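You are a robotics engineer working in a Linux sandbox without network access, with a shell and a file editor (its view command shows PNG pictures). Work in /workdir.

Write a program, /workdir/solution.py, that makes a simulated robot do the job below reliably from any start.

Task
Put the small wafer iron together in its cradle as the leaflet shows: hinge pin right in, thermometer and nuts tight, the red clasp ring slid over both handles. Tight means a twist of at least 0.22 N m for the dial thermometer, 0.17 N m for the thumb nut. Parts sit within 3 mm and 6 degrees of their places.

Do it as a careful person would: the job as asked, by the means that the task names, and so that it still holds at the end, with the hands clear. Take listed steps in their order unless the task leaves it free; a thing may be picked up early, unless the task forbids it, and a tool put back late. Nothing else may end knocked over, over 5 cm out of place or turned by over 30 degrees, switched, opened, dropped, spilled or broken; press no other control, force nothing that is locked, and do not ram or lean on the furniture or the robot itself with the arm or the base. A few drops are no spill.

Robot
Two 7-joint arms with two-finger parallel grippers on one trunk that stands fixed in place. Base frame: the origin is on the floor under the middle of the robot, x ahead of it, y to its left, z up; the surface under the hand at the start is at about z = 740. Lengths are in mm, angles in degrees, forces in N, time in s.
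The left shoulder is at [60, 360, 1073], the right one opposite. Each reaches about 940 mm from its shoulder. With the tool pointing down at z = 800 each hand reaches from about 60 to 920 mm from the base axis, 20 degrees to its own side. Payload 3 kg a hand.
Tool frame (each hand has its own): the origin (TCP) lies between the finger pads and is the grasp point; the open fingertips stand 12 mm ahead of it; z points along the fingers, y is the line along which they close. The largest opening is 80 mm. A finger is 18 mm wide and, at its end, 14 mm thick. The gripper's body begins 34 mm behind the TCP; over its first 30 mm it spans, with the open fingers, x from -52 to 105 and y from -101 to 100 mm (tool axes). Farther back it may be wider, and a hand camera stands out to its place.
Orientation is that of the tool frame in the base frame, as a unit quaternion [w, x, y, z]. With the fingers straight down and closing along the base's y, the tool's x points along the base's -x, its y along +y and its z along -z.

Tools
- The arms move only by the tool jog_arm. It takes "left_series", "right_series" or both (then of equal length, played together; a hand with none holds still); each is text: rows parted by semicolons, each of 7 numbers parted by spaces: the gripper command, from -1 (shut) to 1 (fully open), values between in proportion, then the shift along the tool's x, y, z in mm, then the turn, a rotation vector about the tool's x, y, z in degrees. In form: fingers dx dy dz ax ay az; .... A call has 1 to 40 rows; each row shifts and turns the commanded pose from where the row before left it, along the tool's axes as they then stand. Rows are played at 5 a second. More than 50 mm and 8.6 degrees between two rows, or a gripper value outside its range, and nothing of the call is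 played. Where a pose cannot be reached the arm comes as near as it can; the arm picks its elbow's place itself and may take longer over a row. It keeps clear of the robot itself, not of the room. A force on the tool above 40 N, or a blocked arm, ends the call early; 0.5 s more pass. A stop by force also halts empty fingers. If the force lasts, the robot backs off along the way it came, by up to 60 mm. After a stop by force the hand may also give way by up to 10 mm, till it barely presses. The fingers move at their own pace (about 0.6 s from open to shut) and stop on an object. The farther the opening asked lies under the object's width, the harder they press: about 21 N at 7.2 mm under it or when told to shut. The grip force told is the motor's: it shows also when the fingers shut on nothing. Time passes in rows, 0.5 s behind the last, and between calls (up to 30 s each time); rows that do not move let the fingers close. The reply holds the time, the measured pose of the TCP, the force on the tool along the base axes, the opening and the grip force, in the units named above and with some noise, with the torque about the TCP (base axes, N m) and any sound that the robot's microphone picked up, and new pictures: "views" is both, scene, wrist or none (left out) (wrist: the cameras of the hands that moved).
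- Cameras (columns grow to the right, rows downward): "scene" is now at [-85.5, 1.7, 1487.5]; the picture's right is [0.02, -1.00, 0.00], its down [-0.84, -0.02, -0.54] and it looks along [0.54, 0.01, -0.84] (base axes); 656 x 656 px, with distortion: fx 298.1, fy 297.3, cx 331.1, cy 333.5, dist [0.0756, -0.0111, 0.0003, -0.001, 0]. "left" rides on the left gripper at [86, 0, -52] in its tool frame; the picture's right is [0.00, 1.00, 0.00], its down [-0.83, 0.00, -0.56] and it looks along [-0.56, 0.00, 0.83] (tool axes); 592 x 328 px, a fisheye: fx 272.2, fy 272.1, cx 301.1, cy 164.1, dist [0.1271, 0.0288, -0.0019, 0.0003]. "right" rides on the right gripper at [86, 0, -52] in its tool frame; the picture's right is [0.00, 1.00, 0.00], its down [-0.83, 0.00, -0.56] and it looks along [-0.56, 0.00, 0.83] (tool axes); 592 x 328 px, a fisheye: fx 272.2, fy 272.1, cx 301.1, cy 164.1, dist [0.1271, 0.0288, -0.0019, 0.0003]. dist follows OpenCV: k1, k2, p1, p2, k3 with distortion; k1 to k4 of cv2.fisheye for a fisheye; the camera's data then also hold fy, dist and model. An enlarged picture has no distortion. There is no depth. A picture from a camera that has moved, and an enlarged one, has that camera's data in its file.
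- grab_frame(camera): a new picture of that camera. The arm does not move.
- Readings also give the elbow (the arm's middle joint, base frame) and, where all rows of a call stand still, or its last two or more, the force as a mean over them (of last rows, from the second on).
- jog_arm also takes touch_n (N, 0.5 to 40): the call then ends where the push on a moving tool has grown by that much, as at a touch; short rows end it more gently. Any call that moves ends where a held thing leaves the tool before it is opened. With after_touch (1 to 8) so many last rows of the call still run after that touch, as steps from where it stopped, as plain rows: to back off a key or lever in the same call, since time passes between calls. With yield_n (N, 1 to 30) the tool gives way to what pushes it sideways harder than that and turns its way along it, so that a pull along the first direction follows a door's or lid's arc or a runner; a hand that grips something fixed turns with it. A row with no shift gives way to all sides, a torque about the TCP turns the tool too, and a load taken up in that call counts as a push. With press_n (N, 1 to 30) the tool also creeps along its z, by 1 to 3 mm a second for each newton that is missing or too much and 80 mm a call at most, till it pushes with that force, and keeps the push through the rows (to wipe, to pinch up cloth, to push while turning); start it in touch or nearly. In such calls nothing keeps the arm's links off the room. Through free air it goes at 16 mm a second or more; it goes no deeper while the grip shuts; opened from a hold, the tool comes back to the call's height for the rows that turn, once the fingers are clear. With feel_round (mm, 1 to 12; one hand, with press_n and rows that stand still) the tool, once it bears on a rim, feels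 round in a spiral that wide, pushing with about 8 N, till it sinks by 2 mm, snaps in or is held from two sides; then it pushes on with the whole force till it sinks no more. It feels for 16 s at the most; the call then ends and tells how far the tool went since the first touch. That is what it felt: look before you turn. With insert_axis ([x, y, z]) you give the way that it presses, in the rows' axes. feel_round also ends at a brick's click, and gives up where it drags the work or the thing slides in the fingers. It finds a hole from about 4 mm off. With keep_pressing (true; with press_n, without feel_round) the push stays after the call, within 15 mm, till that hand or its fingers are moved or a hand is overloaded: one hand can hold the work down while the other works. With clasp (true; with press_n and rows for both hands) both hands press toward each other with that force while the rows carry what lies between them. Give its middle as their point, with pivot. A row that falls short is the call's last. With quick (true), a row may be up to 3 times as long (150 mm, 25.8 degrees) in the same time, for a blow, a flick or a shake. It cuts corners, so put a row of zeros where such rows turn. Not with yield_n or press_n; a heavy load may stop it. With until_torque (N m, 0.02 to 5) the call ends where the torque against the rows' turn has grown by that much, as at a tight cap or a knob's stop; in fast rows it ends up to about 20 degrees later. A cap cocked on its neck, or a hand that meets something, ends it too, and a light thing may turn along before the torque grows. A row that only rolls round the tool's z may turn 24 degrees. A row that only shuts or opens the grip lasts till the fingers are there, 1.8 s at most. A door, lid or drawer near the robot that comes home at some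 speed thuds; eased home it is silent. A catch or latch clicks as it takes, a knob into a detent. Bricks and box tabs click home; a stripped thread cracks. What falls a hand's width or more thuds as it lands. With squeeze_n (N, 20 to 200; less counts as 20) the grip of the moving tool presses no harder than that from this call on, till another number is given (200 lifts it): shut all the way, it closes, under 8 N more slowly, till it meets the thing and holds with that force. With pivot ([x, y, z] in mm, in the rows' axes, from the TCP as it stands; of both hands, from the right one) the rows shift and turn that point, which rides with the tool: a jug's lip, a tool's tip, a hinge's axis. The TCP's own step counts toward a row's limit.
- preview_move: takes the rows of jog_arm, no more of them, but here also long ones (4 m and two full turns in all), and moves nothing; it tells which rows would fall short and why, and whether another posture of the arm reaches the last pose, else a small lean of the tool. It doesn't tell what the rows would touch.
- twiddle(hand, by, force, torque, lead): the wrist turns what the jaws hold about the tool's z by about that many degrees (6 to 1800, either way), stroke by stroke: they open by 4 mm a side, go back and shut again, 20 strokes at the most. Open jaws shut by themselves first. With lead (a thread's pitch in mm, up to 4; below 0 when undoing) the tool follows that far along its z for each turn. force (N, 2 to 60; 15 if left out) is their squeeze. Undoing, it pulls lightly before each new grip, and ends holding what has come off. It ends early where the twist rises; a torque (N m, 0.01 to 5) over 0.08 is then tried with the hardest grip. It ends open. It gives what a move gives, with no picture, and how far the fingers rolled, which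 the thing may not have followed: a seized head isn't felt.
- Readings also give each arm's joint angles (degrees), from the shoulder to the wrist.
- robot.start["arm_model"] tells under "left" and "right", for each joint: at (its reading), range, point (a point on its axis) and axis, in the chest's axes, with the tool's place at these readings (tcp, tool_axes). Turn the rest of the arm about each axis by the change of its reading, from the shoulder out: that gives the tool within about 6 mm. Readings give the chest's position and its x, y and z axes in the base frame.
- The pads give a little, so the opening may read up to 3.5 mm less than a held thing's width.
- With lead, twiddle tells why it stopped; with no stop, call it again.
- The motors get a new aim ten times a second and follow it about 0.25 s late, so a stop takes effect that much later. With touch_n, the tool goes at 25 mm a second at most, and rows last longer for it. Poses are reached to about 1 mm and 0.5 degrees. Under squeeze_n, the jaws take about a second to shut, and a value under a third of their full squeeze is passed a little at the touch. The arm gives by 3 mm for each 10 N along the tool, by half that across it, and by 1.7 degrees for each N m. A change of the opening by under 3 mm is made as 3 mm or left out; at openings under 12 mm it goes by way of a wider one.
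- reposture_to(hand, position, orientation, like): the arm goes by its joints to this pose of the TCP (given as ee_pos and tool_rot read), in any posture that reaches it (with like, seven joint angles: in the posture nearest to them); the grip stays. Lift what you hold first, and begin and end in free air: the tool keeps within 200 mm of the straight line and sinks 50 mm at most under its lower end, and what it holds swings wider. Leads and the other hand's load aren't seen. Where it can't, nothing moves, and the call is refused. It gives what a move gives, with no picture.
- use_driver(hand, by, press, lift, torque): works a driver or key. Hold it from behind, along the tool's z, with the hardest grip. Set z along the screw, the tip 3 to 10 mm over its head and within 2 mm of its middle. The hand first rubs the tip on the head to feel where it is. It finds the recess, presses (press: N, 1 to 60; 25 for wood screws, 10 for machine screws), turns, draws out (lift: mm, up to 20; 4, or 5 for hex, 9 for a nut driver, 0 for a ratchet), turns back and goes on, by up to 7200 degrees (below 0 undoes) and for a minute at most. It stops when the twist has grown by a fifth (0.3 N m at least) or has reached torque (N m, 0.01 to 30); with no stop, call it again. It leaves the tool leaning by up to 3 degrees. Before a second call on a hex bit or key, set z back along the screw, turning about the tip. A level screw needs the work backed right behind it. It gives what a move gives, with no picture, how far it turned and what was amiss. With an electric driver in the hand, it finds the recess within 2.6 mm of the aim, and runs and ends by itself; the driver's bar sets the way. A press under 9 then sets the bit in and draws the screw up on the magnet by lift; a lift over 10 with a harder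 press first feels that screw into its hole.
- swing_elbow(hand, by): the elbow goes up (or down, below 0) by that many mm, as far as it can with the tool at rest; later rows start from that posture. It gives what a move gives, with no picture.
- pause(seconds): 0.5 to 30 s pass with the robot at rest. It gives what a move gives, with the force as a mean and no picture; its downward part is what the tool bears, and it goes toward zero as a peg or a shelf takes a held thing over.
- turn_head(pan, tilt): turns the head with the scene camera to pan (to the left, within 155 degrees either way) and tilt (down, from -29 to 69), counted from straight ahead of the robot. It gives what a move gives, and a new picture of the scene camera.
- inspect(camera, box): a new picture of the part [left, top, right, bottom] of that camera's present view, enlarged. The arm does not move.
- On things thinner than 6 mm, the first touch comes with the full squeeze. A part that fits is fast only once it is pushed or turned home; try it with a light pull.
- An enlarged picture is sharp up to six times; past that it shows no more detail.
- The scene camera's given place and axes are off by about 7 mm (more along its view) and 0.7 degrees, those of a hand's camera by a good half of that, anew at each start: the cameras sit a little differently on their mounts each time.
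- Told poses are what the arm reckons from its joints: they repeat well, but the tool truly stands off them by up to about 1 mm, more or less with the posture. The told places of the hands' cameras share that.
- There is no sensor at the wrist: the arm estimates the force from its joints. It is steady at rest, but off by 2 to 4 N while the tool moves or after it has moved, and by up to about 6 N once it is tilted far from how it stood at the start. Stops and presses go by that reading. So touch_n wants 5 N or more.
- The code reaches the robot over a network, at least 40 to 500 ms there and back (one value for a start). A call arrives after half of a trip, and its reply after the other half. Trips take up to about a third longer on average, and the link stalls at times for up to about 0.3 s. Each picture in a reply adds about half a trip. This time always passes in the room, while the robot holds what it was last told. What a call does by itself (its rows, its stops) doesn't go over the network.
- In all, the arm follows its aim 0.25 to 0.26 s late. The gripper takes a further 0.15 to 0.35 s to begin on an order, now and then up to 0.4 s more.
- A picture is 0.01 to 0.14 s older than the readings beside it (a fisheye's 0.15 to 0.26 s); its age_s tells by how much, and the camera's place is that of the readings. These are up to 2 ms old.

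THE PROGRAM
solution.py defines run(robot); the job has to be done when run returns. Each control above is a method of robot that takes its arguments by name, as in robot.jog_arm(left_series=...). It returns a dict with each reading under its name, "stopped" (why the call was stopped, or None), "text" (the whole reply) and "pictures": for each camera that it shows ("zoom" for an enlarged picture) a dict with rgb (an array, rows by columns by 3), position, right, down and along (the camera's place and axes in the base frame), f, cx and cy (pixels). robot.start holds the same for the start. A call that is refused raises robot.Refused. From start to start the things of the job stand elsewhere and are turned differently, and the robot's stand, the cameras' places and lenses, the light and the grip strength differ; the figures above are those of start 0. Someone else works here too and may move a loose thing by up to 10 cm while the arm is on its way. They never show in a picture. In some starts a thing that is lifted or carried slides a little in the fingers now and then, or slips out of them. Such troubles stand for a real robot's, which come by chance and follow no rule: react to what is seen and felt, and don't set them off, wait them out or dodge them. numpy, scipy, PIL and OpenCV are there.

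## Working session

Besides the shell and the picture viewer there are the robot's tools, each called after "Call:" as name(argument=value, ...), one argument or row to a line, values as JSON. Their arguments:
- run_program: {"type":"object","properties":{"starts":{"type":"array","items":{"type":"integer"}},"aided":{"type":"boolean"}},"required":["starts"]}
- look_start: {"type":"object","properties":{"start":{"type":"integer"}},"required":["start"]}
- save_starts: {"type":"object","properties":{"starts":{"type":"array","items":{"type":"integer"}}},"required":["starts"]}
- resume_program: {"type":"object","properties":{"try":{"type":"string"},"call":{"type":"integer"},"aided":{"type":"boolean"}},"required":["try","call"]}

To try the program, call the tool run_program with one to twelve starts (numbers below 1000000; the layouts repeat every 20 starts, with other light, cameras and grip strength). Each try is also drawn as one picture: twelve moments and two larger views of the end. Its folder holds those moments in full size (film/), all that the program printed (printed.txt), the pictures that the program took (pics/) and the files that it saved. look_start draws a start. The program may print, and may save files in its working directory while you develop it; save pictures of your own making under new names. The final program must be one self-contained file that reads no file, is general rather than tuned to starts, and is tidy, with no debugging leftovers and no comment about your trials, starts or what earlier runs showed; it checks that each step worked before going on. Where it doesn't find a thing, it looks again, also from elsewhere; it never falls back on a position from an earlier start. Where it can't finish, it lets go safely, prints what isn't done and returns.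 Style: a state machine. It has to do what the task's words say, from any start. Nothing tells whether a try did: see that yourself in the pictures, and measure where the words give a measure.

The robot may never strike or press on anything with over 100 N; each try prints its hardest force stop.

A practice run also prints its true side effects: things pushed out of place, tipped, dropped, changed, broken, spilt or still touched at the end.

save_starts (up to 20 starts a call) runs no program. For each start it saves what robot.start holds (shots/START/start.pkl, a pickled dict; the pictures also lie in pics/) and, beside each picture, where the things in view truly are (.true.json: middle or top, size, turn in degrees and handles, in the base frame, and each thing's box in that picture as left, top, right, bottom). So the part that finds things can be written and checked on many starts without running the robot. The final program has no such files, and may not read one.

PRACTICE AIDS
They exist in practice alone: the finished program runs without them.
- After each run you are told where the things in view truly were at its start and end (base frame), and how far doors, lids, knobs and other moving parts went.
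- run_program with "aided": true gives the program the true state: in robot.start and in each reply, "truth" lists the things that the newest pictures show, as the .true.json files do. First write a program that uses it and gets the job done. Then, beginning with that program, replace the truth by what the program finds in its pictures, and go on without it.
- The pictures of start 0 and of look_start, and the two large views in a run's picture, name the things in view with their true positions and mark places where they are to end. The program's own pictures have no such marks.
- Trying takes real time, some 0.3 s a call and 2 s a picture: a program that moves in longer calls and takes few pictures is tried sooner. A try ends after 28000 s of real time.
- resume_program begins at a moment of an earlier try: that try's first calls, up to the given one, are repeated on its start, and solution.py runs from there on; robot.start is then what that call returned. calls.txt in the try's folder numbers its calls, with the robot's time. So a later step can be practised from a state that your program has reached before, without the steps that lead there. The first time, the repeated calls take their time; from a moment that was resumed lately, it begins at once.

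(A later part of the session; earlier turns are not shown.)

```bash
cd /workdir && cat src/40_views.py
```

```text
# ---------------------------------------------------------------- pictures

def log_tones(rgb, floor):
    """Lightness, warmth and redness of a picture."""
    red, green, blue = cv2.split(np.log(cv2.GaussianBlur(rgb.astype(np.float32), (0, 0), 0.8) + floor))
    return cv2.merge([(red + green + blue) / 3, red - blue, red - green])


def wood_tone(rgb):
    """The tone of the table top, which fills much of the picture."""
    tones = log_tones(rgb, 8)[::4, ::4].reshape(-1, 3)
    tones = tones[tones[:, 1] > 0.75 * np.percentile(tones[:, 1], 90)]
    return np.median(tones[tones[:, 0] > np.percentile(tones[:, 0], 30)], 0)


def disc(radius):
    return cv2.getStructuringElement(cv2.MORPH_ELLIPSE, (2 * round(radius) + 1,) * 2)


class View:
    """An enlarged picture and the pose of the camera that took it."""

    def __init__(self, picture, camera, wood, tool=None, focus=1.0):
        self.rgb = picture['rgb']
        self.f = picture['f'] * focus
        self.centre = np.array([picture['cx'], picture['cy']])
        self.camera, self.tool = camera, tool
        self.eye = camera[:3, 3]
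        self.tones = log_tones(self.rgb, 30) * np.float32([1, 1.5, 1.5])
        light, warmth, redness = cv2.split(log_tones(self.rgb, 8) - wood)
        red = (redness > 0.45) & (redness > 0.7 * warmth)
        self.masks = dict(black=(light < -0.75) & (warmth < -0.17), pale=(light >= -0.75) & (warmth < -0.27),
                          brass=(warmth > 0.38) & ~red, red=red,
                          brown=(light < -0.42) & (abs(warmth) < 0.2) & (redness > 0.03 + 0.3 * warmth))

    def mask(self, colours):
        return np.any([self.masks[colour] for colour in colours.split()], 0)

    def pixels(self, points, to_camera):
        q = apply(to_camera, points)
        return q[..., :2] / np.maximum(q[..., 2:], 1.0) * self.f + self.centre

    def project(self, points):
        return self.pixels(points, inv(self.camera))

    def inside(self, pixels, margin=4):
        return ((pixels > margin) & (pixels < len(self.rgb) - 1 - margin)).all(-1)

    def shows(self, part, T, blocked=None):
        """The share of the part that lies within the picture and not where it is blocked."""
        pixels = self.project(apply(T, part.cloud))
        columns, rows = np.int32(pixels[self.inside(pixels)]).T
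        return (len(rows) - (0 if blocked is None else blocked[rows, columns].sum())) / len(pixels)

    def on_level(self, pixel, z):
        ray = self.camera[:3, :3] @ np.r_[(pixel - self.centre) / self.f, 1]
        return self.eye + ray * (z - self.eye[2]) / ray[2]

    def scale_at(self, point):
        return self.f / max(apply(inv(self.camera), point)[2], 1.0)

    def covered(self, clouds, margin):
        """Where the hulls of the point clouds show, widened by margin pixels."""
        mask = np.zeros(self.rgb.shape[:2], np.uint8)
        for cloud in clouds:
            cloud = cloud[apply(inv(self.camera), cloud)[:, 2] > 20]
            if len(cloud):
                cv2.fillConvexPoly(mask, cv2.convexHull(np.int32(self.project(cloud))), 1)
        return cv2.dilate(mask, disc(margin)) > 0

    def outline(self, shape, to_camera, creases=True):
        """The shape's visible edge points: indices, pixels, outward normals and pixels per mm."""
        index = shape.visible(inv(to_camera)[:3, 3], creases)
        index = index[self.inside(self.pixels(shape.points[index], to_camera))]
        points = shape.points[index]
        pixels = self.pixels(points, to_camera)
        normals = unit(self.pixels(points + 0.1 * shape.tangents[index], to_camera) - pixels)[:, ::-1] * [1, -1]
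        outward = self.pixels(points + 0.1 * shape.faces[index].sum(1), to_camera) - pixels
        normals[(normals * outward).sum(1) < 0] *= -1
        return index, pixels, normals, self.f / apply(to_camera, points)[:, 2]

    @staticmethod
    def profiles(image, pixels, normals, steps):
        """The image along each normal, smoothed across it."""
        total = 0
        for aside in (-2, 0, 2):
            xy = (pixels + aside * normals[:, ::-1] * [1, -1])[:, None] + normals[:, None] * steps[:, None]
            total = total + cv2.remap(image, xy.astype(np.float32), None, cv2.INTER_LINEAR,
                                      borderMode=cv2.BORDER_REPLICATE)
        return total / 3

    def edges_near(self, pixels, normals, reach, colours=None):
        """Offset to the likeliest edge along each normal within reach pixels, and its clarity.
        With colours, an edge is where these colours end."""
        steps = np.arange(-int(reach) - 2, int(reach) + 2.1, 0.5)
        if colours:
            mask = cv2.GaussianBlur(self.mask(colours).astype(np.float32), (0, 0), 1.2)
            profile = self.profiles(mask, pixels, normals, steps)
            slope = np.maximum(profile[:, :-4] - profile[:, 4:], 0) / 4
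        else:
            profile = self.profiles(self.tones, pixels, normals, steps)
            slope = norm(profile[:, 4:] - profile[:, :-4], axis=2)
        before, here, after = slope[:, :-2], slope[:, 1:-1], slope[:, 2:]
        steps = steps[3:-3]
        merit = (here >= before) * (here > after) * np.sqrt(here) * np.exp(-1.4 * (steps / reach) ** 2)
        best = np.arange(len(pixels)), merit.argmax(1)
        a, b, c = before[best], here[best], after[best]
        offset = steps[best[1]] + 0.25 * np.clip((a - c) / np.minimum(a - 2 * b + c, -1e-9), -2, 2)
        return offset, np.clip((b - 0.025) / 0.08, 0, 1) * (merit[best] > 0)


def adjust(part, views, to_camera, spread, reach, screens=0):
    """Finds the parameters, each expected within its spread of zero, with which
    to_camera(parameters, view) lays the part on the views: first on the borders of its colours,
    from reach mm away, then on all edges. screens are shapes in the part's frame that hide some of it.
    Gives the parameters with the share of the outline that fits."""
    spread = np.maximum(spread, 1e-4)
    x = np.zeros(len(spread))
    while reach > 0.45:
        shape = screens + (part.painted if reach >= 2 else part.edges)
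        gaps, weights, slopes, blur = [], [], [], []
        for view in views:
            index, pixels, normals, scale = view.outline(shape, to_camera(x, view), creases=reach < 2)
            if len(index) == 0:
                continue
            offset, clarity = view.edges_near(pixels, normals, max(3, reach * np.median(scale)),
                                              part.colours if reach >= 2 else None)
            moved = [view.pixels(shape.points[index], to_camera(x + step, view)) - pixels
                     for step in 0.01 * np.eye(len(x))]
            slopes.append(np.einsum('knj,nj->nk', moved, normals) * 100 / scale[:, None])
            gaps.append(offset / scale)
            weights.append(clarity)
            blur.append(np.maximum(0.3, 1 / scale))
        if not gaps:
            return x, 0.0
        gaps, weights, slopes, blur = map(np.concatenate, (gaps, weights, slopes, blur))
        step = np.zeros(len(x))
        for _ in range(6):
            miss = gaps - slopes @ step
            trust = weights / (1 + (miss / np.maximum(0.3 * reach, 0.5 * blur)) ** 2) / (2 * blur) ** 2
            step = np.linalg.solve(slopes.T @ (slopes * trust[:, None]) + np.diag(spread ** -2),
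                                   slopes.T @ (trust * gaps) - x / spread ** 2)
        x += step
        reach *= 0.75
    return x, float(np.mean(weights / (1 + ((gaps - slopes @ step) / blur) ** 4)))


def refine(part, views, guess, spread, reach=5.0, screens=None):
    """The pose near guess that fits the views, and how well it does. screens are in the base frame.
    The arm's readings err a little, so the views may be shifted a little against each other."""
    def to_camera(x, view):
        slack = np.r_[0, 0, 0, x[6:]].reshape(-1, 3)
        return inv(view.camera) @ shifted(nudged(guess, x[:6]), slack[views.index(view)] - slack.mean(0))

    x, match = adjust(part, views, to_camera, np.r_[spread, [0.3] * 3 * len(views[1:])], reach,
                      screens.unseen().at(inv(guess)) if screens else 0)
    return nudged(guess, x[:6]), match


def examine(part, views, guess, screens):
    """Like refine, for a loose part. A small one may also lie on another side, or lean on something."""
    spread = [8, 8, 5, 12, 12, 12] if part.radius < 40 else [8, 8, 3, 3, 3, 8]
    fits = [refine(part, views, guess, spread, 8, screens)]
    if part.radius < 20:
        middle = part.middle(fits[0][0])
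        leaning = [pose(turn=tilt * heading(a)) @ guess for tilt in (25, 50) for a in range(0, 360, 45)]
        fits += [refine(part, views, shifted(way, middle - part.middle(way)), spread, 4, screens)
                 for way in ways_to_lie(part)[::2] + leaning]
    fits.sort(key=lambda fit: -fit[1])
    return max(fits[:1] + [refine(part, views, T, spread, 1.9, screens) for T, _ in fits[:3]], key=lambda fit: fit[1])


def fit_camera(views, iron):
    """The hand camera's mount and focal scale, and the iron's pose, from views of the lower half."""
    def to_camera(x, view):
        slack = x[13:].reshape(-1, 3)[views.index(view)]
        camera = shifted(view.tool, slack) @ MOUNT @ pose(x[6:9], x[9:12])
        return np.diag([1 + x[12] / 100] * 2 + [1, 1]) @ inv(camera) @ nudged(iron, x[:6])

    spread = [20, 20, 0.7, 0.1, 0.1, 4] + [4, 4, 7] + [0.4] * 3 + [0.7] + [0.3] * 3 * len(views)
    x, match = adjust(LOWER, views, to_camera, spread, 25)
    return MOUNT @ pose(x[6:9], x[9:12]), 1 + x[12] / 100, nudged(iron, x[:6]), match


def likeness(part, view, unknown, poses, play):
    """Shifts each pose over its level, by about play mm at most, till the part's colours overlap the view's
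    best; pixels that are unknown do not count. Gives the best overlap and its pose."""
    middle = np.mean([part.middle(T) for T in poses], 0)
    half = 24 if part.radius < 100 else 56
    zoom = half / (1.2 * part.radius * view.scale_at(middle))
    warp = np.column_stack([zoom * np.eye(2), 1.8 * half - zoom * view.project(middle)])

    def patch(mask):
        return cv2.warpAffine(np.float32(mask), warp, (int(3.6 * half),) * 2)

    def overlap(image, stencil):
        return cv2.matchTemplate(image, np.float32(stencil), cv2.TM_CCORR)

    colours = part.colours.split()
    known, seen = patch(~unknown), [patch(view.masks[colour] & ~unknown) for colour in colours]
    clutter = patch(view.mask('black pale ' + part.colours) & ~unknown)
    best = 0.0, poses[0]
    for T in poses:
        paint = np.zeros((2 * half, 2 * half), np.uint8)
        for shape, colour in part.pieces:
            corners = (view.project(apply(T, shape.points)) - view.project(part.middle(T))) * zoom + half
            cv2.fillConvexPoly(paint, cv2.convexHull(np.int32(corners * 8)), 1 + colours.index(colour), shift=3)
        around = (cv2.dilate(paint, disc(4)) > 0) & (cv2.dilate(paint, disc(1)) == 0)
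        hits = sum(overlap(image, paint == k + 1) for k, image in enumerate(seen))
        filled = hits / np.maximum(overlap(known, paint > 0), 0.5 * np.count_nonzero(paint))
        spilt = overlap(clutter, around) / np.maximum(overlap(known, around), 1)
        start = zoom * view.project(part.middle(T)) + warp[:, 2] - half
        allowed = cv2.circle(np.zeros(filled.shape, np.uint8), np.int32(start.round()).tolist(),
                             round(play * half / 1.2 / part.radius), 1, -1)
        _, score, _, corner = cv2.minMaxLoc(filled * (1 - spilt) * allowed)
        if score > best[0]:
            pixel = (np.add(corner, half) - warp[:, 2]) / zoom
            best = score, shifted(T, view.on_level(pixel, part.middle(T)[2]) - part.middle(T))
    return best


def ways_to_lie(part):
    """Orientations that cover how the part may lie on a level top."""
    step = 15 if part.radius < 70 else 4
    span = 360 if len(part.twins) in (1, 24) else 180
    return [pose(turn=(0, 0, yaw)) @ rest for rest in part.rests
            for yaw in range(0, 1 if part.round and rest[2, 2] > 0.99 else span, step)]


def spot(part, view, unknown, level_at):
    """The places in the view where the part seems to lie, best first, each with its likeness."""
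    scale = view.scale_at(view.on_level(view.centre, TABLE))
    shape, colour = max(part.pieces, key=lambda piece: np.prod(np.ptp(piece[0].points, axis=0) + 2))
    sides = np.sort(np.ptp(shape.points, axis=0))
    mask = np.uint8(view.masks[colour] & ~unknown)
    if part.radius < 40:
        mask = cv2.morphologyEx(mask, cv2.MORPH_TOPHAT, np.ones((round(2.6 * part.radius * scale) | 1,) * 2))
    mask = cv2.morphologyEx(mask, cv2.MORPH_OPEN, disc(max(1, 0.8 * scale)))
    _, _, stats, centroids = cv2.connectedComponentsWithStats(mask)
    found = []
    for area, centroid in zip(stats[1:, 4], centroids[1:]):
        point = view.on_level(centroid, TABLE + 10)
        if 0.15 < area / view.scale_at(point) ** 2 / (sides[1] * sides[2]) < 3 and 150 < point[0] < 1100:
            level = level_at(point)
            seed = (shape.points.min(0) + shape.points.max(0)) / 2
            poses = [part.lying(T, np.r_[0, 0, level]) for T in ways_to_lie(part)]
            poses = [shifted(T, view.on_level(centroid, apply(T, seed)[2]) - apply(T, seed)) for T in poses]
            found.append(likeness(part, view, unknown, poses, 25))
    return sorted(found, key=lambda entry: -entry[0])


def track(part, view, centred, last, screens):
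    """Like refine, for a half of the iron, which is mostly hidden. It may have slid and swung within its
    play round the pose centred, but is most likely where it was last."""
    shape = screens.unseen() + part.edges.at(last)
    index, _, normals, scale = view.outline(shape, inv(view.camera))
    if len(index) < 20:
        return last, 0.0
    points, across = apply(inv(last), shape.points[index]), np.array([-0.6, 0.6]) * np.median(scale)

    def contrast(x, y, swing):
        T = centred @ pose(HINGE + (x, y, 0), (0, 0, np.degrees(swing / 300))) @ pose(-HINGE)
        moved = apply(T, points)
        sides = view.profiles(view.tones, view.project(moved), normals, across)
        likely = 1 - norm(moved - shape.points[index], axis=1).mean() / 150
        return np.minimum(norm(sides[:, 0] - sides[:, 1], axis=1), 0.25).mean() * likely, T

    most = 8 if part.name == LOWER.name else 16
    shifts = itertools.product(range(-3, 4), range(-4, 5), range(-most, most + 1))
    best = max(itertools.starmap(contrast, shifts), key=lambda entry: entry[0])[1]
    return refine(part, [view], best, [1, 1, 0.5, 0.1, 0.1, 0.3], 1.5, screens)
```

```bash
cd /workdir && cat src/50_arm.py src/60_plans.py
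```

```text
# ---------------------------------------------------------------- arms and cameras

class Trouble(Exception):
    """The step in hand did not work out; the state machine decides what follows."""


MOUNT = frame((86.4, 0, -52.1), (0, 1, 0), (-0.5622, 0, 0.827))


def camera_pose(picture):
    return frame(picture['position'], picture['right'], picture['along'])


def enlarge(robot, name, lens, camera, point, span):
    """An enlarged picture about span mm wide around point."""
    x, y, depth = apply(inv(camera), point)
    ends = np.array([[x - span / 2, y], [x + span / 2, y]]) / max(depth, 20)
    radius = norm(ends, axis=1, keepdims=True) + 1e-9
    bent = np.arctan(radius) if lens.get('model') == 'fisheye' else radius
    k1, k2 = lens.get('dist', (0, 0))[:2]
    ends *= bent * (1 + k1 * bent ** 2 + k2 * bent ** 4) / radius
    (left, v0), (right, v1) = ends * lens['f'] + [lens['cx'], lens['cy']]
    rows, columns = lens['rgb'].shape[:2]
    left = int(np.clip(left, 0, columns - 40))
    right = int(np.clip(right, left + 40, columns))
    middle = int(np.clip((v0 + v1) / 2, 8, rows - 8))
    return robot.inspect(camera=name, box=[left, middle - 8, right, middle + 8])['pictures']['zoom']


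class Head:
    """The scene camera, turned to the table."""

    def __init__(self, robot):
        self.robot = robot
        self.lens = robot.turn_head(pan=0, tilt=48)['pictures']['scene']
        self.correction, self.wood = np.eye(4), None

    def look(self, point, span):
        picture = enlarge(self.robot, 'scene', self.lens, camera_pose(self.lens), point, span)
        if self.wood is None:
            self.wood = wood_tone(picture['rgb'])
        return View(picture, self.correction @ camera_pose(picture), self.wood)

    def align(self, seen, iron):
        """Learns how the camera sits from the lower half, which seemed to be at seen and is at iron."""
        self.wood = None
        view = self.look(apply(seen, (80, 0, 0)), 560)
        guess = shifted(view.camera, (iron - seen)[:3, 3])
        twist, _ = adjust(LOWER, [view], lambda x, _: inv(nudged(guess, x)) @ iron, [9, 9, 9, 0.7, 0.7, 0.7], 14)
        self.correction = nudged(guess, twist) @ inv(view.camera)


class Arm:
    """One arm with its gripper and camera. It keeps track of the commanded pose, from which rows count."""

    def __init__(self, robot, side):
        self.robot, self.side = robot, side
        self.sign = 1 if side == 'left' else -1
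        self.shoulder = np.array([60.0, 360.0 * self.sign, 1073.0])
        self.lens = robot.start['pictures'][side]
        self.mount, self.focus, self.wood = MOUNT, 1.0, None
        self.home = hand_pose((380, 560 * self.sign, 1050))
        self.read(robot.start)
        self.aim, self.opening = self.tcp, self.width

    def read(self, reply):
        w, x, y, z = reply[self.side + '_tool_rot']
        self.tcp = pose(reply[self.side + '_ee_pos'], Rotation.from_quat([x, y, z, w]).as_rotvec(degrees=True))
        self.force = np.array(reply[self.side + '_wrist_force'])
        self.torque = np.array(reply[self.side + '_wrist_torque'])
        self.width = reply[self.side + '_width']
        return reply

    def twist_at(self, T):
        """The yaw of T counted from the middle of the wrist's range, and that middle."""
        middle = bearing(T[:3, 3] - self.shoulder) - 45 * self.sign
        return wrap(yaw_and_swing(T)[0] - middle), middle

    def stretch(self, T):
        """How far the wrist has to be from the shoulder for the tool to stand at T."""
        flange = apply(T, (0, 0, -207)) - self.shoulder
        along = flange @ T[:3, 2]
        return np.hypot(norm(flange - along * T[:3, 2]) - 88, along)

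    def reaches(self, T):
        """Tells whether the tool can stand at T, clear of the other arm at its home."""
        across = -self.sign * apply(T, [(0, 0, 0), (0, 0, -207)])[:, 1]
        return 195 < self.stretch(T) < 700 and abs(self.twist_at(T)[0]) < 148 and across.max() < 320

    def way(self, start, goal, step, turn):
        """Poses from start to goal that keep the wrist within its range."""
        yaws = [sum(self.twist_at(T)) for T in (start, goal)]
        swings = [yaw_and_swing(T)[1] for T in (start, goal)]
        shift = goal[:3, 3] - start[:3, 3]
        degrees = np.hypot(yaws[1] - yaws[0], norm(swings[1] - swings[0])) * 1.1
        count = int(np.ceil(max(norm(shift) / step, degrees / turn, 1)))
        return [hand_pose(start[:3, 3] + s * shift, yaws[0] + s * (yaws[1] - yaws[0]))
                @ pose(turn=swings[0] + s * (swings[1] - swings[0]))
                for s in np.arange(1, count + 1) / count]

    def play(self, poses, **options):
        """Runs through the poses. Gives why that was stopped, or None."""
        for first in range(0, len(poses), 40):
            part = poses[first:first + 40]
            steps = [inv(a) @ b for a, b in zip([self.aim] + part, part)]
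            rows = '; '.join(' '.join(f'{v:.4f}' for v in (self.opening / 40 - 1, *S[:3, 3], *rotation_of(S)))
                             for S in steps)
            reply = self.read(self.robot.jog_arm(**{self.side + '_series': rows}, **options))
            self.aim = self.tcp if reply['stopped'] or 'press_n' in options else part[-1]
            if reply['stopped']:
                return reply['stopped']
        return None

    def move(self, *goals, step=40.0, turn=8.0):
        """Moves through free air by way of the goals and settles at the last."""
        poses = []
        for start, goal in zip((self.aim,) + goals, goals):
            poses += self.way(start, goal, step, turn)
        stopped = self.play(poses + poses[-1:])
        self.aim = placed(self.aim, self.tcp[:3, 3])
        if stopped or norm(self.tcp[:3, 3] - goals[-1][:3, 3]) > 7:
            raise Trouble(f'the {self.side} arm did not get through: {stopped or "out of reach"}')

    def feel(self, goal, force, step=1.5):
        """Creeps toward goal until a touch. Gives how many mm were left to go."""
        along = unit(goal[:3, 3] - self.aim[:3, 3])
        stopped = self.play(self.way(self.aim, goal, step, 2.0), touch_n=force)
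        left = (goal[:3, 3] - self.tcp[:3, 3]) @ along
        if stopped and 'line' in stopped:
            self.aim = shifted(goal, -left * along)
        elif not stopped and left > 1.2:
            self.play([shifted(goal, -left * along)])
        return left

    def settle(self, goal, along):
        """Works off what friction leaves of the way to goal, across a direction."""
        for _ in range(5):
            miss = self.tcp[:3, 3] - goal[:3, 3]
            if norm(np.cross(miss, along)) < 0.35:
                break
            self.aim = shifted(goal, 0.7 * (miss - (miss @ along) * along))
            self.play([shifted(goal, -2 * along), goal, goal])
        self.aim = goal

    def rest(self):
        """Waits a moment and goes on from where the tool then is."""
        self.read(self.robot.pause(seconds=0.5))
        self.aim = self.tcp

    def set_opening(self, width):
        self.opening = float(np.clip(width, 0, 80))
        self.play([self.aim])

    def screw(self, turns, torque):
        """Screws down what is between the fingers. Gives the turns rolled and why that ended early, or None."""
        reply = self.read(self.robot.twiddle(hand=self.side, by=min(round(360 * turns), 1800), lead=1.0, torque=torque))
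        self.aim, self.opening = self.tcp, self.width
        return abs(reply['fingers rolled']) / 360, reply['stopped']

    def look(self, point, span):
        picture = enlarge(self.robot, self.side, self.lens, self.tcp @ self.mount, point, span)
        tool = placed(camera_pose(picture) @ inv(MOUNT), self.tcp[:3, 3])
        if self.wood is None:
            self.wood = wood_tone(picture['rgb'])
        return View(picture, tool @ self.mount, self.wood, tool, self.focus)


def viewpoint(point, distance, yaw=0.0, slant=30.0, lean=0.0):
    """The tool pose from which the hand camera sees point at a distance, slant degrees off the tool's axis."""
    sight = MOUNT[:3, 3] + distance * np.array([-np.sin(np.radians(slant)), 0, np.cos(np.radians(slant))])
    return hand_pose(point, yaw, lean) @ pose(-sight)


# ---------------------------------------------------------------- holds, steps and room for the hand

FINGERTIP = 12.6
APPROACH = pose((0, 0, -45))
Hold = collections.namedtuple('Hold', 'price width tool')
Plan = collections.namedtuple('Plan', 'price arm hold take opening put')


def hand_boxes(width, opening):
    """Boxes (lowest and highest corner) that the gripper fills while it closes from opening to width."""
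    half = [((-9.5, width / 2, -8), (9.5, opening / 2 + 14.5, FINGERTIP - 1)),
            ((-11, width / 2, -40), (11, opening / 2 + 24, -8))]
    mirrored = [((x0, -y1, z0), (x1, -y0, z1)) for (x0, y0, z0), (x1, y1, z1) in half]
    return np.array(half + mirrored + [((-35, -104, -110), (35, 104, -32)), ((-55, -60, -110), (108, 60, -42)),
                                       ((-65, -65, -300), (65, 65, -100))], float)


def near(cloud, point, distance):
    return cloud[norm(cloud - point, axis=1) < distance]


def clearance(tool, boxes, cloud):
    """How far the boxes, riding on the tool, are from the table top and the points of the cloud."""
    gap = tool[2, 3] + (boxes * tool[2, :3]).min(1).sum(1).min() - TABLE
    points = apply(inv(tool), cloud)
    for low, high in boxes:
        close = points[((points > low - gap) & (points < high + gap)).all(1)]
        gap = min(gap, norm(close - np.clip(close, low, high), axis=1).min(initial=np.inf))
    return gap


def holds(width, pad, depths, leans=(0, -15, 15, -30, 30, 45), turns=((0, 180, 0),), shifts=((0, 0, 0),)):
    """The ways to take a part by two sides that lie width apart, with the tool's pose in the part's frame.
    The pads meet the part at pad, and the fingertips go on past it by a depth."""
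    return [Hold(abs(lean) / 15 + (depths[0] - depth) / 1.5 + norm(shift) / 10, width,
                 pose(np.add(pad, shift), turn) @ pose(turn=(0, lean, 0)) @ pose((0, 0, depth - FINGERTIP)))
            for depth, lean, turn, shift in itertools.product(depths, leans, turns, shifts)]


SLANT = 180 / np.sqrt(2)
WIDE_LEANS = (0, -15, 15, -30, 30, -45, 45, 60)
HOLDS = {
    LOWER: holds(16, (252, 0, 7), [3], (-15, -30), [(180, 0, 0)]),
    PLATE: holds(22, (0, 0, 23), [9], [0], [(SLANT, SLANT, 0), (-SLANT, SLANT, 0)]),
    PIN: holds(15.5, (0, 0, 5.5), [5.5, 3.5, 1.5], turns=[(SLANT, 0, -SLANT)]),
    COVER: holds(32, (0, 0, 15.5), [5.5, 3]),
    DIAL: holds(43, (0, 0, 18), [7, 4]),
    SPACER: holds(16.8, (0, 0, 5), [3.3, 1.5, 0, -1.5, -3], WIDE_LEANS),
    GRIP: holds(30, (0, 0, 7), [5, 3, 1], shifts=[(x, 0, 0) for x in (0, -18, 18, -36, 36)]),
    NUT: holds(22.5, (0, 0, 6), [3.5, 1.5, 0, -1.5], WIDE_LEANS),
    RING: holds(23.6, (0, 0, 0), [5, 2.5, 0.5], WIDE_LEANS, [(0, -90, 0)],
                [(x, 0, z) for x in (0, 4) for z in (0, -4, 4)])
    + holds(26.6, (0, 0, 0), [2.5], (-45, 45), [(SLANT, SLANT, 0)]),
}


class Step:
    """One step of the leaflet. The part comes along entry, from run_up mm away, to its seat, which is given in
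    the frame of its base. With a torque it is screwed on over the last mm, the thread, of 1 mm pitch."""

    def __init__(self, part, base, seat, run_up, entry=(0, 0, -1), push=7.0, thread=0.0, torque=None):
        self.part, self.base, self.seat = part, base, seat
        self.run_up, self.entry, self.push = run_up, np.array(entry, float), push
        self.thread, self.torque = thread, torque
        self.slides = entry[2] == 0     # nothing but friction keeps it in its seat
        self.tight = not torque
        self.done = False
        self.shaken = False             # it is done, but may have slid since


def leaflet_steps():
    return [Step(PLATE, LOWER, pose((0, 0, 10.7)), 28, push=10),
            Step(PIN, LOWER, frame(HINGE - (0, 41, 0), UP, (0, 1, 0)), 60, entry=(0, 1, 0), push=14),
            Step(COVER, PLATE, pose((0, 0, 12.5)), 42),
            Step(DIAL, PLATE, pose((0, 0, 34.9)), 20, thread=4.0, torque=0.22),
            *[Step(SPACER, PLATE, pose((x, 0, 12.3)), 47) for x in STUDS],
            Step(GRIP, PLATE, pose((np.mean(STUDS), 0, 22.3)), 37),
            *[Step(NUT, PLATE, pose((x, 0, 36.3)), 23, thread=6.6, torque=0.17) for x in STUDS],
            Step(RING, PLATE, frame((241.4, 0, 2.2), UP, (1, 0, 0)), 40, entry=(-1, 0, 0), push=15)]


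def stance(arm, part, T, hold, opening, cloud, come_from=(0, 0, 0)):
    """The price and tool pose of the best way to have that hold on the part at T, or None. The hand comes and
    goes along its own axis, and with the part also from the shift come_from."""
    boxes = hand_boxes(hold.width, opening)
    tools = [T @ twin @ hold.tool for twin in part.twins]
    options = [(abs(arm.twist_at(tool)[0]) / 100 + max(0, arm.stretch(tool) - 660) / 20, tool) for tool in tools
               if tool[2, 2] < -0.45 and arm.reaches(tool) and arm.reaches(raised(tool, 50))]
    best = None
    for price, tool in sorted(options, key=lambda option: option[0]):
        if best and best[0] <= price:
            break
        gap = clearance(tool, boxes, cloud)
        if gap > 1.8:
            price += max(0, 2.8 - gap) * 2 + max(0, 8 - clearance(raised(tool, 5), boxes, cloud)) / 2
            ways = [tool @ APPROACH, tool @ pose(APPROACH[:3, 3] / 2), shifted(tool, come_from)]
            if (best is None or price < best[0]) and all(clearance(way, boxes, cloud) > 1.8 for way in ways):
                best = price, tool
    return best


def plan_move(arm, part, start, goal, cloud, come_from=(0, 0, 0)):
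    """The best plan to take the part at start and let go of it at goal; None if there is none."""
    best = None
    here, there = (near(cloud, part.middle(T), 260) for T in (start, goal))
    for hold in sorted(HOLDS[part], key=lambda hold: hold.price):
        if best and best.price <= hold.price:
            break
        put = stance(arm, part, goal, hold, hold.width + 6, there, come_from)
        for opening, extra in ((hold.width + 14, 0), (hold.width + 7, 1.5)) if put else ():
            take = stance(arm, part, start, hold, opening, here)
            if take and (best is None or hold.price + extra + take[0] + put[0] < best.price):
                best = Plan(hold.price + extra + take[0] + put[0], arm, hold, take[1], opening, put[1])
    return best


def can_take(arms, part, T, cloud):
    cloud = near(cloud, part.middle(T), 260)
    return any(stance(arm, part, T, hold, hold.width + 7, cloud) for hold in HOLDS[part] for arm in arms)


def way_out(load, cloud):
    """The level shift that brings the points of a load out from under whatever overhangs them."""
    tree = KDTree(cloud[cloud[:, 2] > load[:, 2].min() + 2])

    def gap(start, end):
        return min(tree.query(load + shift, distance_upper_bound=9)[0].min() for shift in np.linspace(start, end, 25))

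    least = min(5, gap(0 * UP, 0 * UP) - 0.7)
    shifts = [distance * heading(a) for distance in (10, 20, 35, 50, 75) for a in range(0, 360, 30)]
    return next((shift for shift in [0 * UP] + shifts
                 if gap(shift, shift + 75 * UP) > least and gap(0 * UP, shift) > least), 0 * UP)


def find_route(arm, goal, boxes, cloud):
    """Corners of a way to goal: up, across with room to spare, and down."""
    levels = (0, 785, 800, 830, 860, 890, 930, 1000, 1060)
    for pull, level, turn_early in itertools.product((0, 70, 140), levels, (False, True)):
        first, last = (raised(T, max(0, level - T[2, 3])) for T in (arm.aim, goal))
        corners = [first]
        if pull:
            corners.append(shifted(first, (-pull, 0, 0)))
        if turn_early:
            corners.append(placed(last, corners[-1][:3, 3]))
        if pull:
            corners.append(shifted(last, (-pull, 0, 0)))
        corners.append(last)
        poses = [T for a, b in zip(corners, corners[1:]) for T in arm.way(a, b, 20, 5)]
        if all(arm.stretch(T) < 705 and clearance(T, boxes, cloud) > 12 for T in [first] + poses):
            return corners + [goal]
    raise Trouble(f'the {arm.side} arm has no free way')
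```

```bash
cd /workdir && cat src/70_bench.py; sed -n 1,230p src/80_job.py
```

```text
# ---------------------------------------------------------------- what is known of the table

Thing = collections.namedtuple('Thing', 'part pose trust')
FLAT = [6, 6, 0, 0, 0, 10]
COLUMNS = np.concatenate([circle(105, z, 40) + (60, y, 0) for y in (-360, 360) for z in range(740, 1100, 15)])


class Bench:
    """Where the iron, the leaflet and the loose things are, and which steps are done."""

    def __init__(self, iron, leaflet):
        self.steps = leaflet_steps()
        self.centred = {LOWER: iron, PLATE: iron @ self.steps[0].seat}
        self.bases = dict(self.centred)     # the two halves, which move about within their play
        self.leaflet = leaflet
        self.things = []
        self.square = False     # the handles have been lined up, and not been shaken since

    def seat(self, step):
        return self.bases[step.base] @ step.seat

    def entry(self, step):
        return self.bases[step.base][:3, :3] @ step.entry

    def next_step(self):
        return next((step for step in self.steps if step.shaken or not step.done), None)

    def assembled(self, before=None):
        """The parts of the iron with their poses: as it stands, or as it will before a step."""
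        steps = self.steps[:self.steps.index(before)] if before else [step for step in self.steps if step.done]
        return [(LOWER, self.bases[LOWER])] + [(step.part, self.bases.get(step.part, self.seat(step)))
                                               for step in steps]

    def group(self, base):
        """The edges of a half of the iron and of what is fixed on it, in that half's frame."""
        return base.edges + sum((step.part.edges.at(step.seat) for step in self.steps
                                 if step.done and step.base is base is PLATE), base.solid)

    def solids(self, but=None):
        return sum(part.solid.at(T) for part, T in self.assembled() + [(LEAFLET, self.leaflet)] if part is not but)

    def wanted(self, part):
        return 1 if part is BOARD else sum(step.part is part and not step.done for step in self.steps)

    def loose(self, part):
        return [thing for thing in self.things if thing.part is part]

    def missing(self):
        return [step.part for step in self.steps if len(self.loose(step.part)) < self.wanted(step.part)]

    def forget(self, thing):
        self.things = [other for other in self.things if other is not thing]

    def cloud(self, without=None, before=None):
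        """Points on all that a hand has to keep clear of: now, or before a step."""
        gone = {step.part for step in self.steps[:self.steps.index(before)]} - {before.part} if before else ()
        others = [thing[:2] for thing in self.things if thing is not without and thing.part not in gone]
        return np.concatenate([COLUMNS] + [apply(T, part.cloud) for part, T in
                                           self.assembled(before) + [(LEAFLET, self.leaflet)] + others])

    def hemmed_in(self, arms):
        """The later steps, each with its part, that the next step would put out of reach."""
        later = self.steps[self.steps.index(self.next_step()) + 1:]
        grown = [apply(shifted(T, (margin, 0, 0)), part.cloud) for step in later[:1] for margin in (-6, 6)
                 for part, T in self.assembled(step) + [(LEAFLET, self.leaflet)]]
        return ((step, thing) for step in later for thing in self.loose(step.part)
                if not can_take(arms, *thing[:2], np.concatenate(grown))
                and can_take(arms, *thing[:2], self.cloud(thing)))

    def level_at(self, point):
        on_board = any((abs(apply(inv(board.pose), point)[:2]) < BOARD.high[:2]).all() for board in self.loose(BOARD))
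        return TABLE + BOARD_HEIGHT * on_board

    def free_spots(self, thing):
        """Places on the table in front of the iron with room for the thing, the nearest to it first."""
        tree = KDTree(self.cloud(without=thing)[:, :2])
        spots = [np.r_[self.bases[LOWER][:2, 3] + shift, TABLE]
                 for shift in itertools.product((-120, -160, -200), range(-500, 340, 30))]
        return sorted((spot for spot in spots if tree.query(spot[:2])[0] > thing.part.radius + 32),
                      key=lambda spot: abs(spot[1]) + norm(spot - thing.pose[:3, 3]) / 2)

    def take_stock(self, view, hand=()):
        """Notes the loose things that the view shows, large ones first. hand are hulls that block it."""
        margin = 2.5 * view.scale_at(view.on_level(view.centre, TABLE)) + 1
        standing = [hull for part, T in self.assembled() + [(LEAFLET, self.leaflet)] for hull in part.hulls(T)]
        unknown = view.covered(standing + list(hand), margin)
        if hand:
            self.things = [thing._replace(trust=max(0.21, thing.trust * (1 - 0.7 * view.shows(*thing[:2], unknown))))
                           for thing in self.things]
        for part in (BOARD, PLATE, COVER, GRIP, PIN, DIAL, RING, NUT, SPACER):
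            level_at = self.level_at if part is not BOARD else lambda _: TABLE
            for score, T in spot(part, view, unknown, level_at) if self.wanted(part) else ():
                if score > 0.4 and -720 < (T - self.bases[LOWER])[1, 3] < 480:
                    T, match = refine(part, [view], T, FLAT, 3 + part.radius / 15)
                    self.note(Thing(part, T, score * match * view.shows(part, T)))
            if part is not BOARD:
                unknown |= view.covered([hull for thing in self.loose(part) if thing.trust > 0.25
                                         for hull in part.hulls(thing.pose)], margin)

    def note(self, thing):
        """Keeps the most trusted sightings, as many of a kind as are still wanted."""
        part, kept = thing.part, []
        for other in sorted(self.loose(part) + [thing], key=lambda other: -other.trust):
            if other.trust > 0.2 and all(norm(part.middle(other.pose) - part.middle(better.pose)) > 1.5 * part.radius
                                         for better in kept):
                kept.append(other)
        self.things = [other for other in self.things if other.part is not part] + kept[:self.wanted(part)]


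# ---------------------------------------------------------------- the state machine

PATIENCE = 9    # setbacks in one step before the job is given up


def fingers(tool, width):
    """The two fingers as shapes."""
    return [box(-10, 10, y0, y1, -45, FINGERTIP + 0.5, 20).at(tool)
            for y0, y1 in ((width / 2 - 0.5, width / 2 + 22), (-width / 2 - 22, -width / 2 + 0.5))]


def block(part, T):
    """The box round a part."""
    return box(*np.column_stack([part.low, part.high]).ravel(), 50).at(T)


def steadied(part, T):
    """The same pose without the noise of a fit: a part that nearly rests flat does so exactly, and a
    round one has its x axis as high as it can be."""
    middle = part.middle(T)
    for rest in part.rests:
        down = min((twin[:3, :3] @ rest[2, :3] for twin in part.twins), key=lambda up: -up @ T[2, :3])
        if part is not PIN and angle_between(down, T[2, :3]) < 4:
            T = pose(turn=np.degrees(np.cross(T[:3, :3] @ down, UP))) @ T
    if part.round:
        T = frame(T[:3, 3], UP if abs(T[2, 2]) < 0.999 else (1, 0, 0), T[:3, 2])
    return shifted(T, middle - part.middle(T))


class Job:
    """Each state is a method that does its share and gives the next state; None ends the job.
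    A state that fails raises Trouble, which leads to the state recover."""

    def __init__(self, robot):
        self.robot = robot
        self.arms = [Arm(robot, 'left'), Arm(robot, 'right')]
        self.head = self.bench = None
        self.arm = None         # the arm that is out over the table
        self.step = None        # the step whose part is being handled
        self.thing = None       # that part as it lay
        self.spot = None        # where it is to be set down, if it cannot go straight to its seat
        self.plan = None
        self.held = None        # its pose in the tool's frame while it is in the hand
        self.failed = None      # the state that failed last
        self.setbacks = collections.Counter()

    # ------------------------------------------------------------ moving

    def boxes(self):
        """What the working hand fills, with its load."""
        boxes = hand_boxes(self.arm.width, max(self.arm.width, self.arm.opening))
        if self.held is None:
            return boxes
        load = apply(self.held, self.step.part.cloud)
        return np.concatenate([boxes, [(load.min(0), load.max(0))]])

    def travel(self, goal):
        pace = dict(step=25, turn=6) if self.held is not None else {}
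        self.arm.move(*find_route(self.arm, goal, self.boxes(), self.bench.cloud()), **pace)

    def use(self, arm):
        """Makes room for arm by sending the other one home."""
        if self.arm not in (arm, None):
            self.travel(self.arm.home)
        self.arm = arm

    def nearest_arm(self, point):
        return min(self.arms, key=lambda arm: norm(point - arm.shoulder))

    def short_of_seat(self, distance):
        """The tool pose with which the held part is that far from its seat."""
        return shifted(self.bench.seat(self.step) @ inv(self.held), -distance * self.bench.entry(self.step))

    def way_to_go(self, T):
        """How far the step's part at T is short of its seat, and how far off the line that leads there."""
        part, entry = self.step.part, self.bench.entry(self.step)
        miss = part.middle(self.bench.seat(self.step)) - part.middle(T)
        return miss @ entry, norm(np.cross(miss, entry))

    def is_entering(self, T):
        short, aside = self.way_to_go(T)
        return short < self.step.run_up - 8 and aside < 2

    def release(self):
        self.arm.set_opening(max(self.arm.width, self.plan.hold.width + 6))
        self.held = None
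        self.arm.move(self.arm.aim @ APPROACH, step=10)

    # ------------------------------------------------------------ planning

    def best_plan(self, start, goal, cloud, come_from=(0, 0, 0)):
        plans = [plan_move(arm, self.step.part, start, goal, cloud, come_from) for arm in self.arms]
        return min(filter(None, plans), key=lambda plan: plan.price + 2 * (plan.arm is not self.arm), default=None)

    def plan_to_seat(self, start):
        bench, step = self.bench, self.step
        return self.best_plan(start, bench.seat(step), bench.cloud(self.thing, before=step),
                              -step.run_up * bench.entry(step))

    def plan_to_table(self):
        """Finds a place and a way for the thing to lie from which it can go to its seat, and a plan to bring
        it there. A small part may be set down aslant, to drop flat."""
        part, cloud = self.step.part, self.bench.cloud(self.thing)
        places = self.bench.free_spots(self.thing)[:12:3] if can_take(self.arms, part, self.thing.pose, cloud) else ()
        for place, rest, yaw in itertools.product(places, part.rests, (0, 180, 90, -90)):
            turn = pose(turn=(0, 0, yaw))
            onward = self.plan_to_seat(part.lying(turn @ rest, place))
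            for slant in (0, 25)[:1 + (part.radius < 20)] if onward and onward.price < 8 else ():
                self.spot = part.lying(turn @ pose(turn=(0, slant, 0)) @ rest, place)
                plan = self.best_plan(self.thing.pose, self.spot, cloud)
                if plan:
                    return plan
        raise Trouble(f'no hand can take the {part.name}')

    # ------------------------------------------------------------ looking

    def hand(self, tool=None):
        """The working hand's fingers and load, which hide what lies behind them."""
        tool = self.arm.tcp if tool is None else tool
        load = [] if self.held is None else [block(self.step.part, tool @ self.held)]
        return sum(fingers(tool, self.arm.width) + load).unseen()

    def look_from(self, point, distance, turn, span, target=None, unlike=None):
        """A view of point from about that distance and that turn off the straight way, if there is room for
        one. It is to show the target points past the iron, and to differ from the view unlike."""
        arm, solids, options = self.arm, self.bench.solids(), []
        ahead = bearing(point - arm.shoulder) / 2
        postures = ((30, 0), (42, 0), (15, 0), (42, -15), (30, -15), (42, -30), (30, 20))
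        for aside, farther, posture in itertools.product((0, -25, 25, -50, 50, -80, 80), (0, 50), postures):
            tool = viewpoint(point, distance + farther, ahead + turn + aside, *posture)
            eye = apply(tool, MOUNT[:3, 3])
            if arm.reaches(tool) and (unlike is None or angle_between(eye - point, unlike.eye - point) > 24):
                hidden = 0 if target is None else solids.hides(target, eye).mean()
                options.append((abs(aside) / 200 + farther / 1000 + postures.index(posture) / 200 + hidden, tool))
        cloud = near(self.bench.cloud(), point, 450)
        for _, tool in sorted(options, key=lambda option: option[0]):
            if clearance(tool, hand_boxes(0, 80), cloud) > 20:
                self.travel(tool)
                return arm.look(point, span)
        return None

    def look_round(self, point, turn=0, target=None):
        """Takes stock of what lies round point."""
        view = self.look_from(point, 260, turn, 400, target)
        if view:
            self.bench.take_stock(view, [finger.points for finger in fingers(view.tool, self.arm.width)])

    def sight(self, base, view, point, screens):
        """Finds just where a half of the iron is near point: both have play. Tells whether it was found."""
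        bench = self.bench
        group, screens = bench.group(base), screens + bench.solids(but=base)
        T, match = track(Part(base.name, [(group, 'black')]), view, bench.centred[base], bench.bases[base],
                         screens)
        if match > 0.4:
            mark = Part(base.name, [(group.around(apply(inv(T), point), self.step.part.radius + 32), 'black')])
            fine, fit = refine(mark, [view], T, [0.7, 0.7, 0.1, 0, 0, 0], 1.2, screens)
            bench.bases[base] = frame((fine if fit > 0.4 else T)[:3, 3], T[:3, 0], UP)
        return match > 0.4

    def gauge(self):
        """Finds how the part sits in the fingers now."""
        arm, part = self.arm, self.step.part
        view = arm.look(part.middle(arm.tcp @ self.held), min(400, 40 + 2.4 * part.radius))
        fits = []
        for sag, tip, reach in itertools.product((0, 3, 6, 9, 12), (0, -8, 8), (1.9, 4)):
            held = inv(arm.tcp) @ raised(arm.tcp @ pose(turn=(0, tip, 0)) @ self.held, -sag)
            twist, match = adjust(part, [view], lambda x, _: inv(arm.mount) @ nudged(held, x),
                                  [0.7, 0.5, 1.5, 0.5, 4, 1], reach, sum(fingers(inv(held), arm.width)).unseen())
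            fits.append((match - 0.02 * np.hypot(sag / 3, tip / 8), nudged(held, twist)))
        match, held = max(fits, key=lambda fit: fit[0])
        if match < 0.35 or arm.width < self.plan.hold.width - 5:
            raise Trouble(f'the {part.name} has slipped in the fingers')
        self.held = held

    def lookout(self):
        """A pose before the seat from which the camera sees the most of it past the held part."""
        bench, step = self.bench, self.step
        hover, base = self.short_of_seat(step.run_up), bench.bases[step.base]
        mark = bench.group(step.base).at(base).around(step.part.middle(bench.seat(step)), step.part.radius + 20)
        past = apply(self.held, step.part.cloud)[:, 0].max()
        cloud, solids, options = bench.cloud(), bench.solids(but=step.base), [(0, hover)]
        for rise, back in itertools.product((0, 12, 35), (0, 0.5 * past, past, past + 20)):
            tool = raised(hover, rise) @ pose((-back, 0, 0))
            if self.arm.reaches(tool) and clearance(tool, self.boxes(), cloud) > 5:
                shown = (mark + solids + self.hand(tool)).visible(apply(tool, MOUNT[:3, 3]))
                options.append((len(shown) * (1 - (rise + back) / 400), tool))
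        return max(options, key=lambda option: option[0])[1]

    def locate(self, view):
        """The step's part on its way into the seat, and how well that fits the view."""
        bench, step = self.bench, self.step
        part, seat, entry = step.part, bench.seat(step), bench.entry(step)
        self.sight(step.base, view, part.middle(seat), self.hand() + part.solid.at(seat))
        screens = self.hand() + bench.solids(but=part)
        spread = [2, 2, 1.5, 1, 1, 1.5] if part is PLATE else np.r_[0.7 + 1.3 * abs(entry), 1.5, 1.5, 1.5]
        fits = [refine(part, [view], shifted(seat, -short * entry), spread, reach, screens)
                for short in np.arange(0, min(step.run_up - 8, 25), 3) for reach in (1.9, 3)]
        return max(fits, key=lambda fit: fit[1] - 0.005 * self.way_to_go(fit[0])[0])

    # ------------------------------------------------------------ states: getting to know the table

    def find_iron(self):
        self.arm = None
        for arm in self.arms:
            arm.opening = 80.0
            arm.move(arm.home)
        self.head = Head(self.robot)
        for aside in (0, 300, -300):
            view = self.head.look((620, aside, 780), 1300)
            nothing = view.covered([], 0)
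            for score, guess in spot(LOWER, view, nothing, lambda _: TABLE + CRADLE_HEIGHT)[:3]:
                guess = placed(guess, (*guess[:2, 3], TABLE + CRADLE_HEIGHT))
                closer = self.head.look(LOWER.middle(guess), 560)
                iron, match = refine(LOWER, [closer], guess, [20, 20, 0, 0, 0, 10], 25)
                if score > 0.4 and match > 0.5:
                    behind = [pose((iron[0, 3] + 150, iron[1, 3] - 60, TABLE), (0, 0, a)) for a in range(-24, 25, 4)]
                    guess = likeness(LEAFLET, view, nothing, behind, 200)[1]
                    self.bench = Bench(iron, refine(LEAFLET, [view], guess, [30, 30, 0, 0, 0, 6], 25)[0])
                    return self.calibrate
        raise Trouble('the iron is not in sight')

    def calibrate(self):
        """Each hand views the lower half from several sides to learn how its camera sits; then the head does."""
        bench = self.bench
        seen = iron = bench.bases[LOWER]
        for arm in self.arms:
            self.use(arm)
            end = -75 if arm.sign * seen[1, 0] < 0 else 235
```

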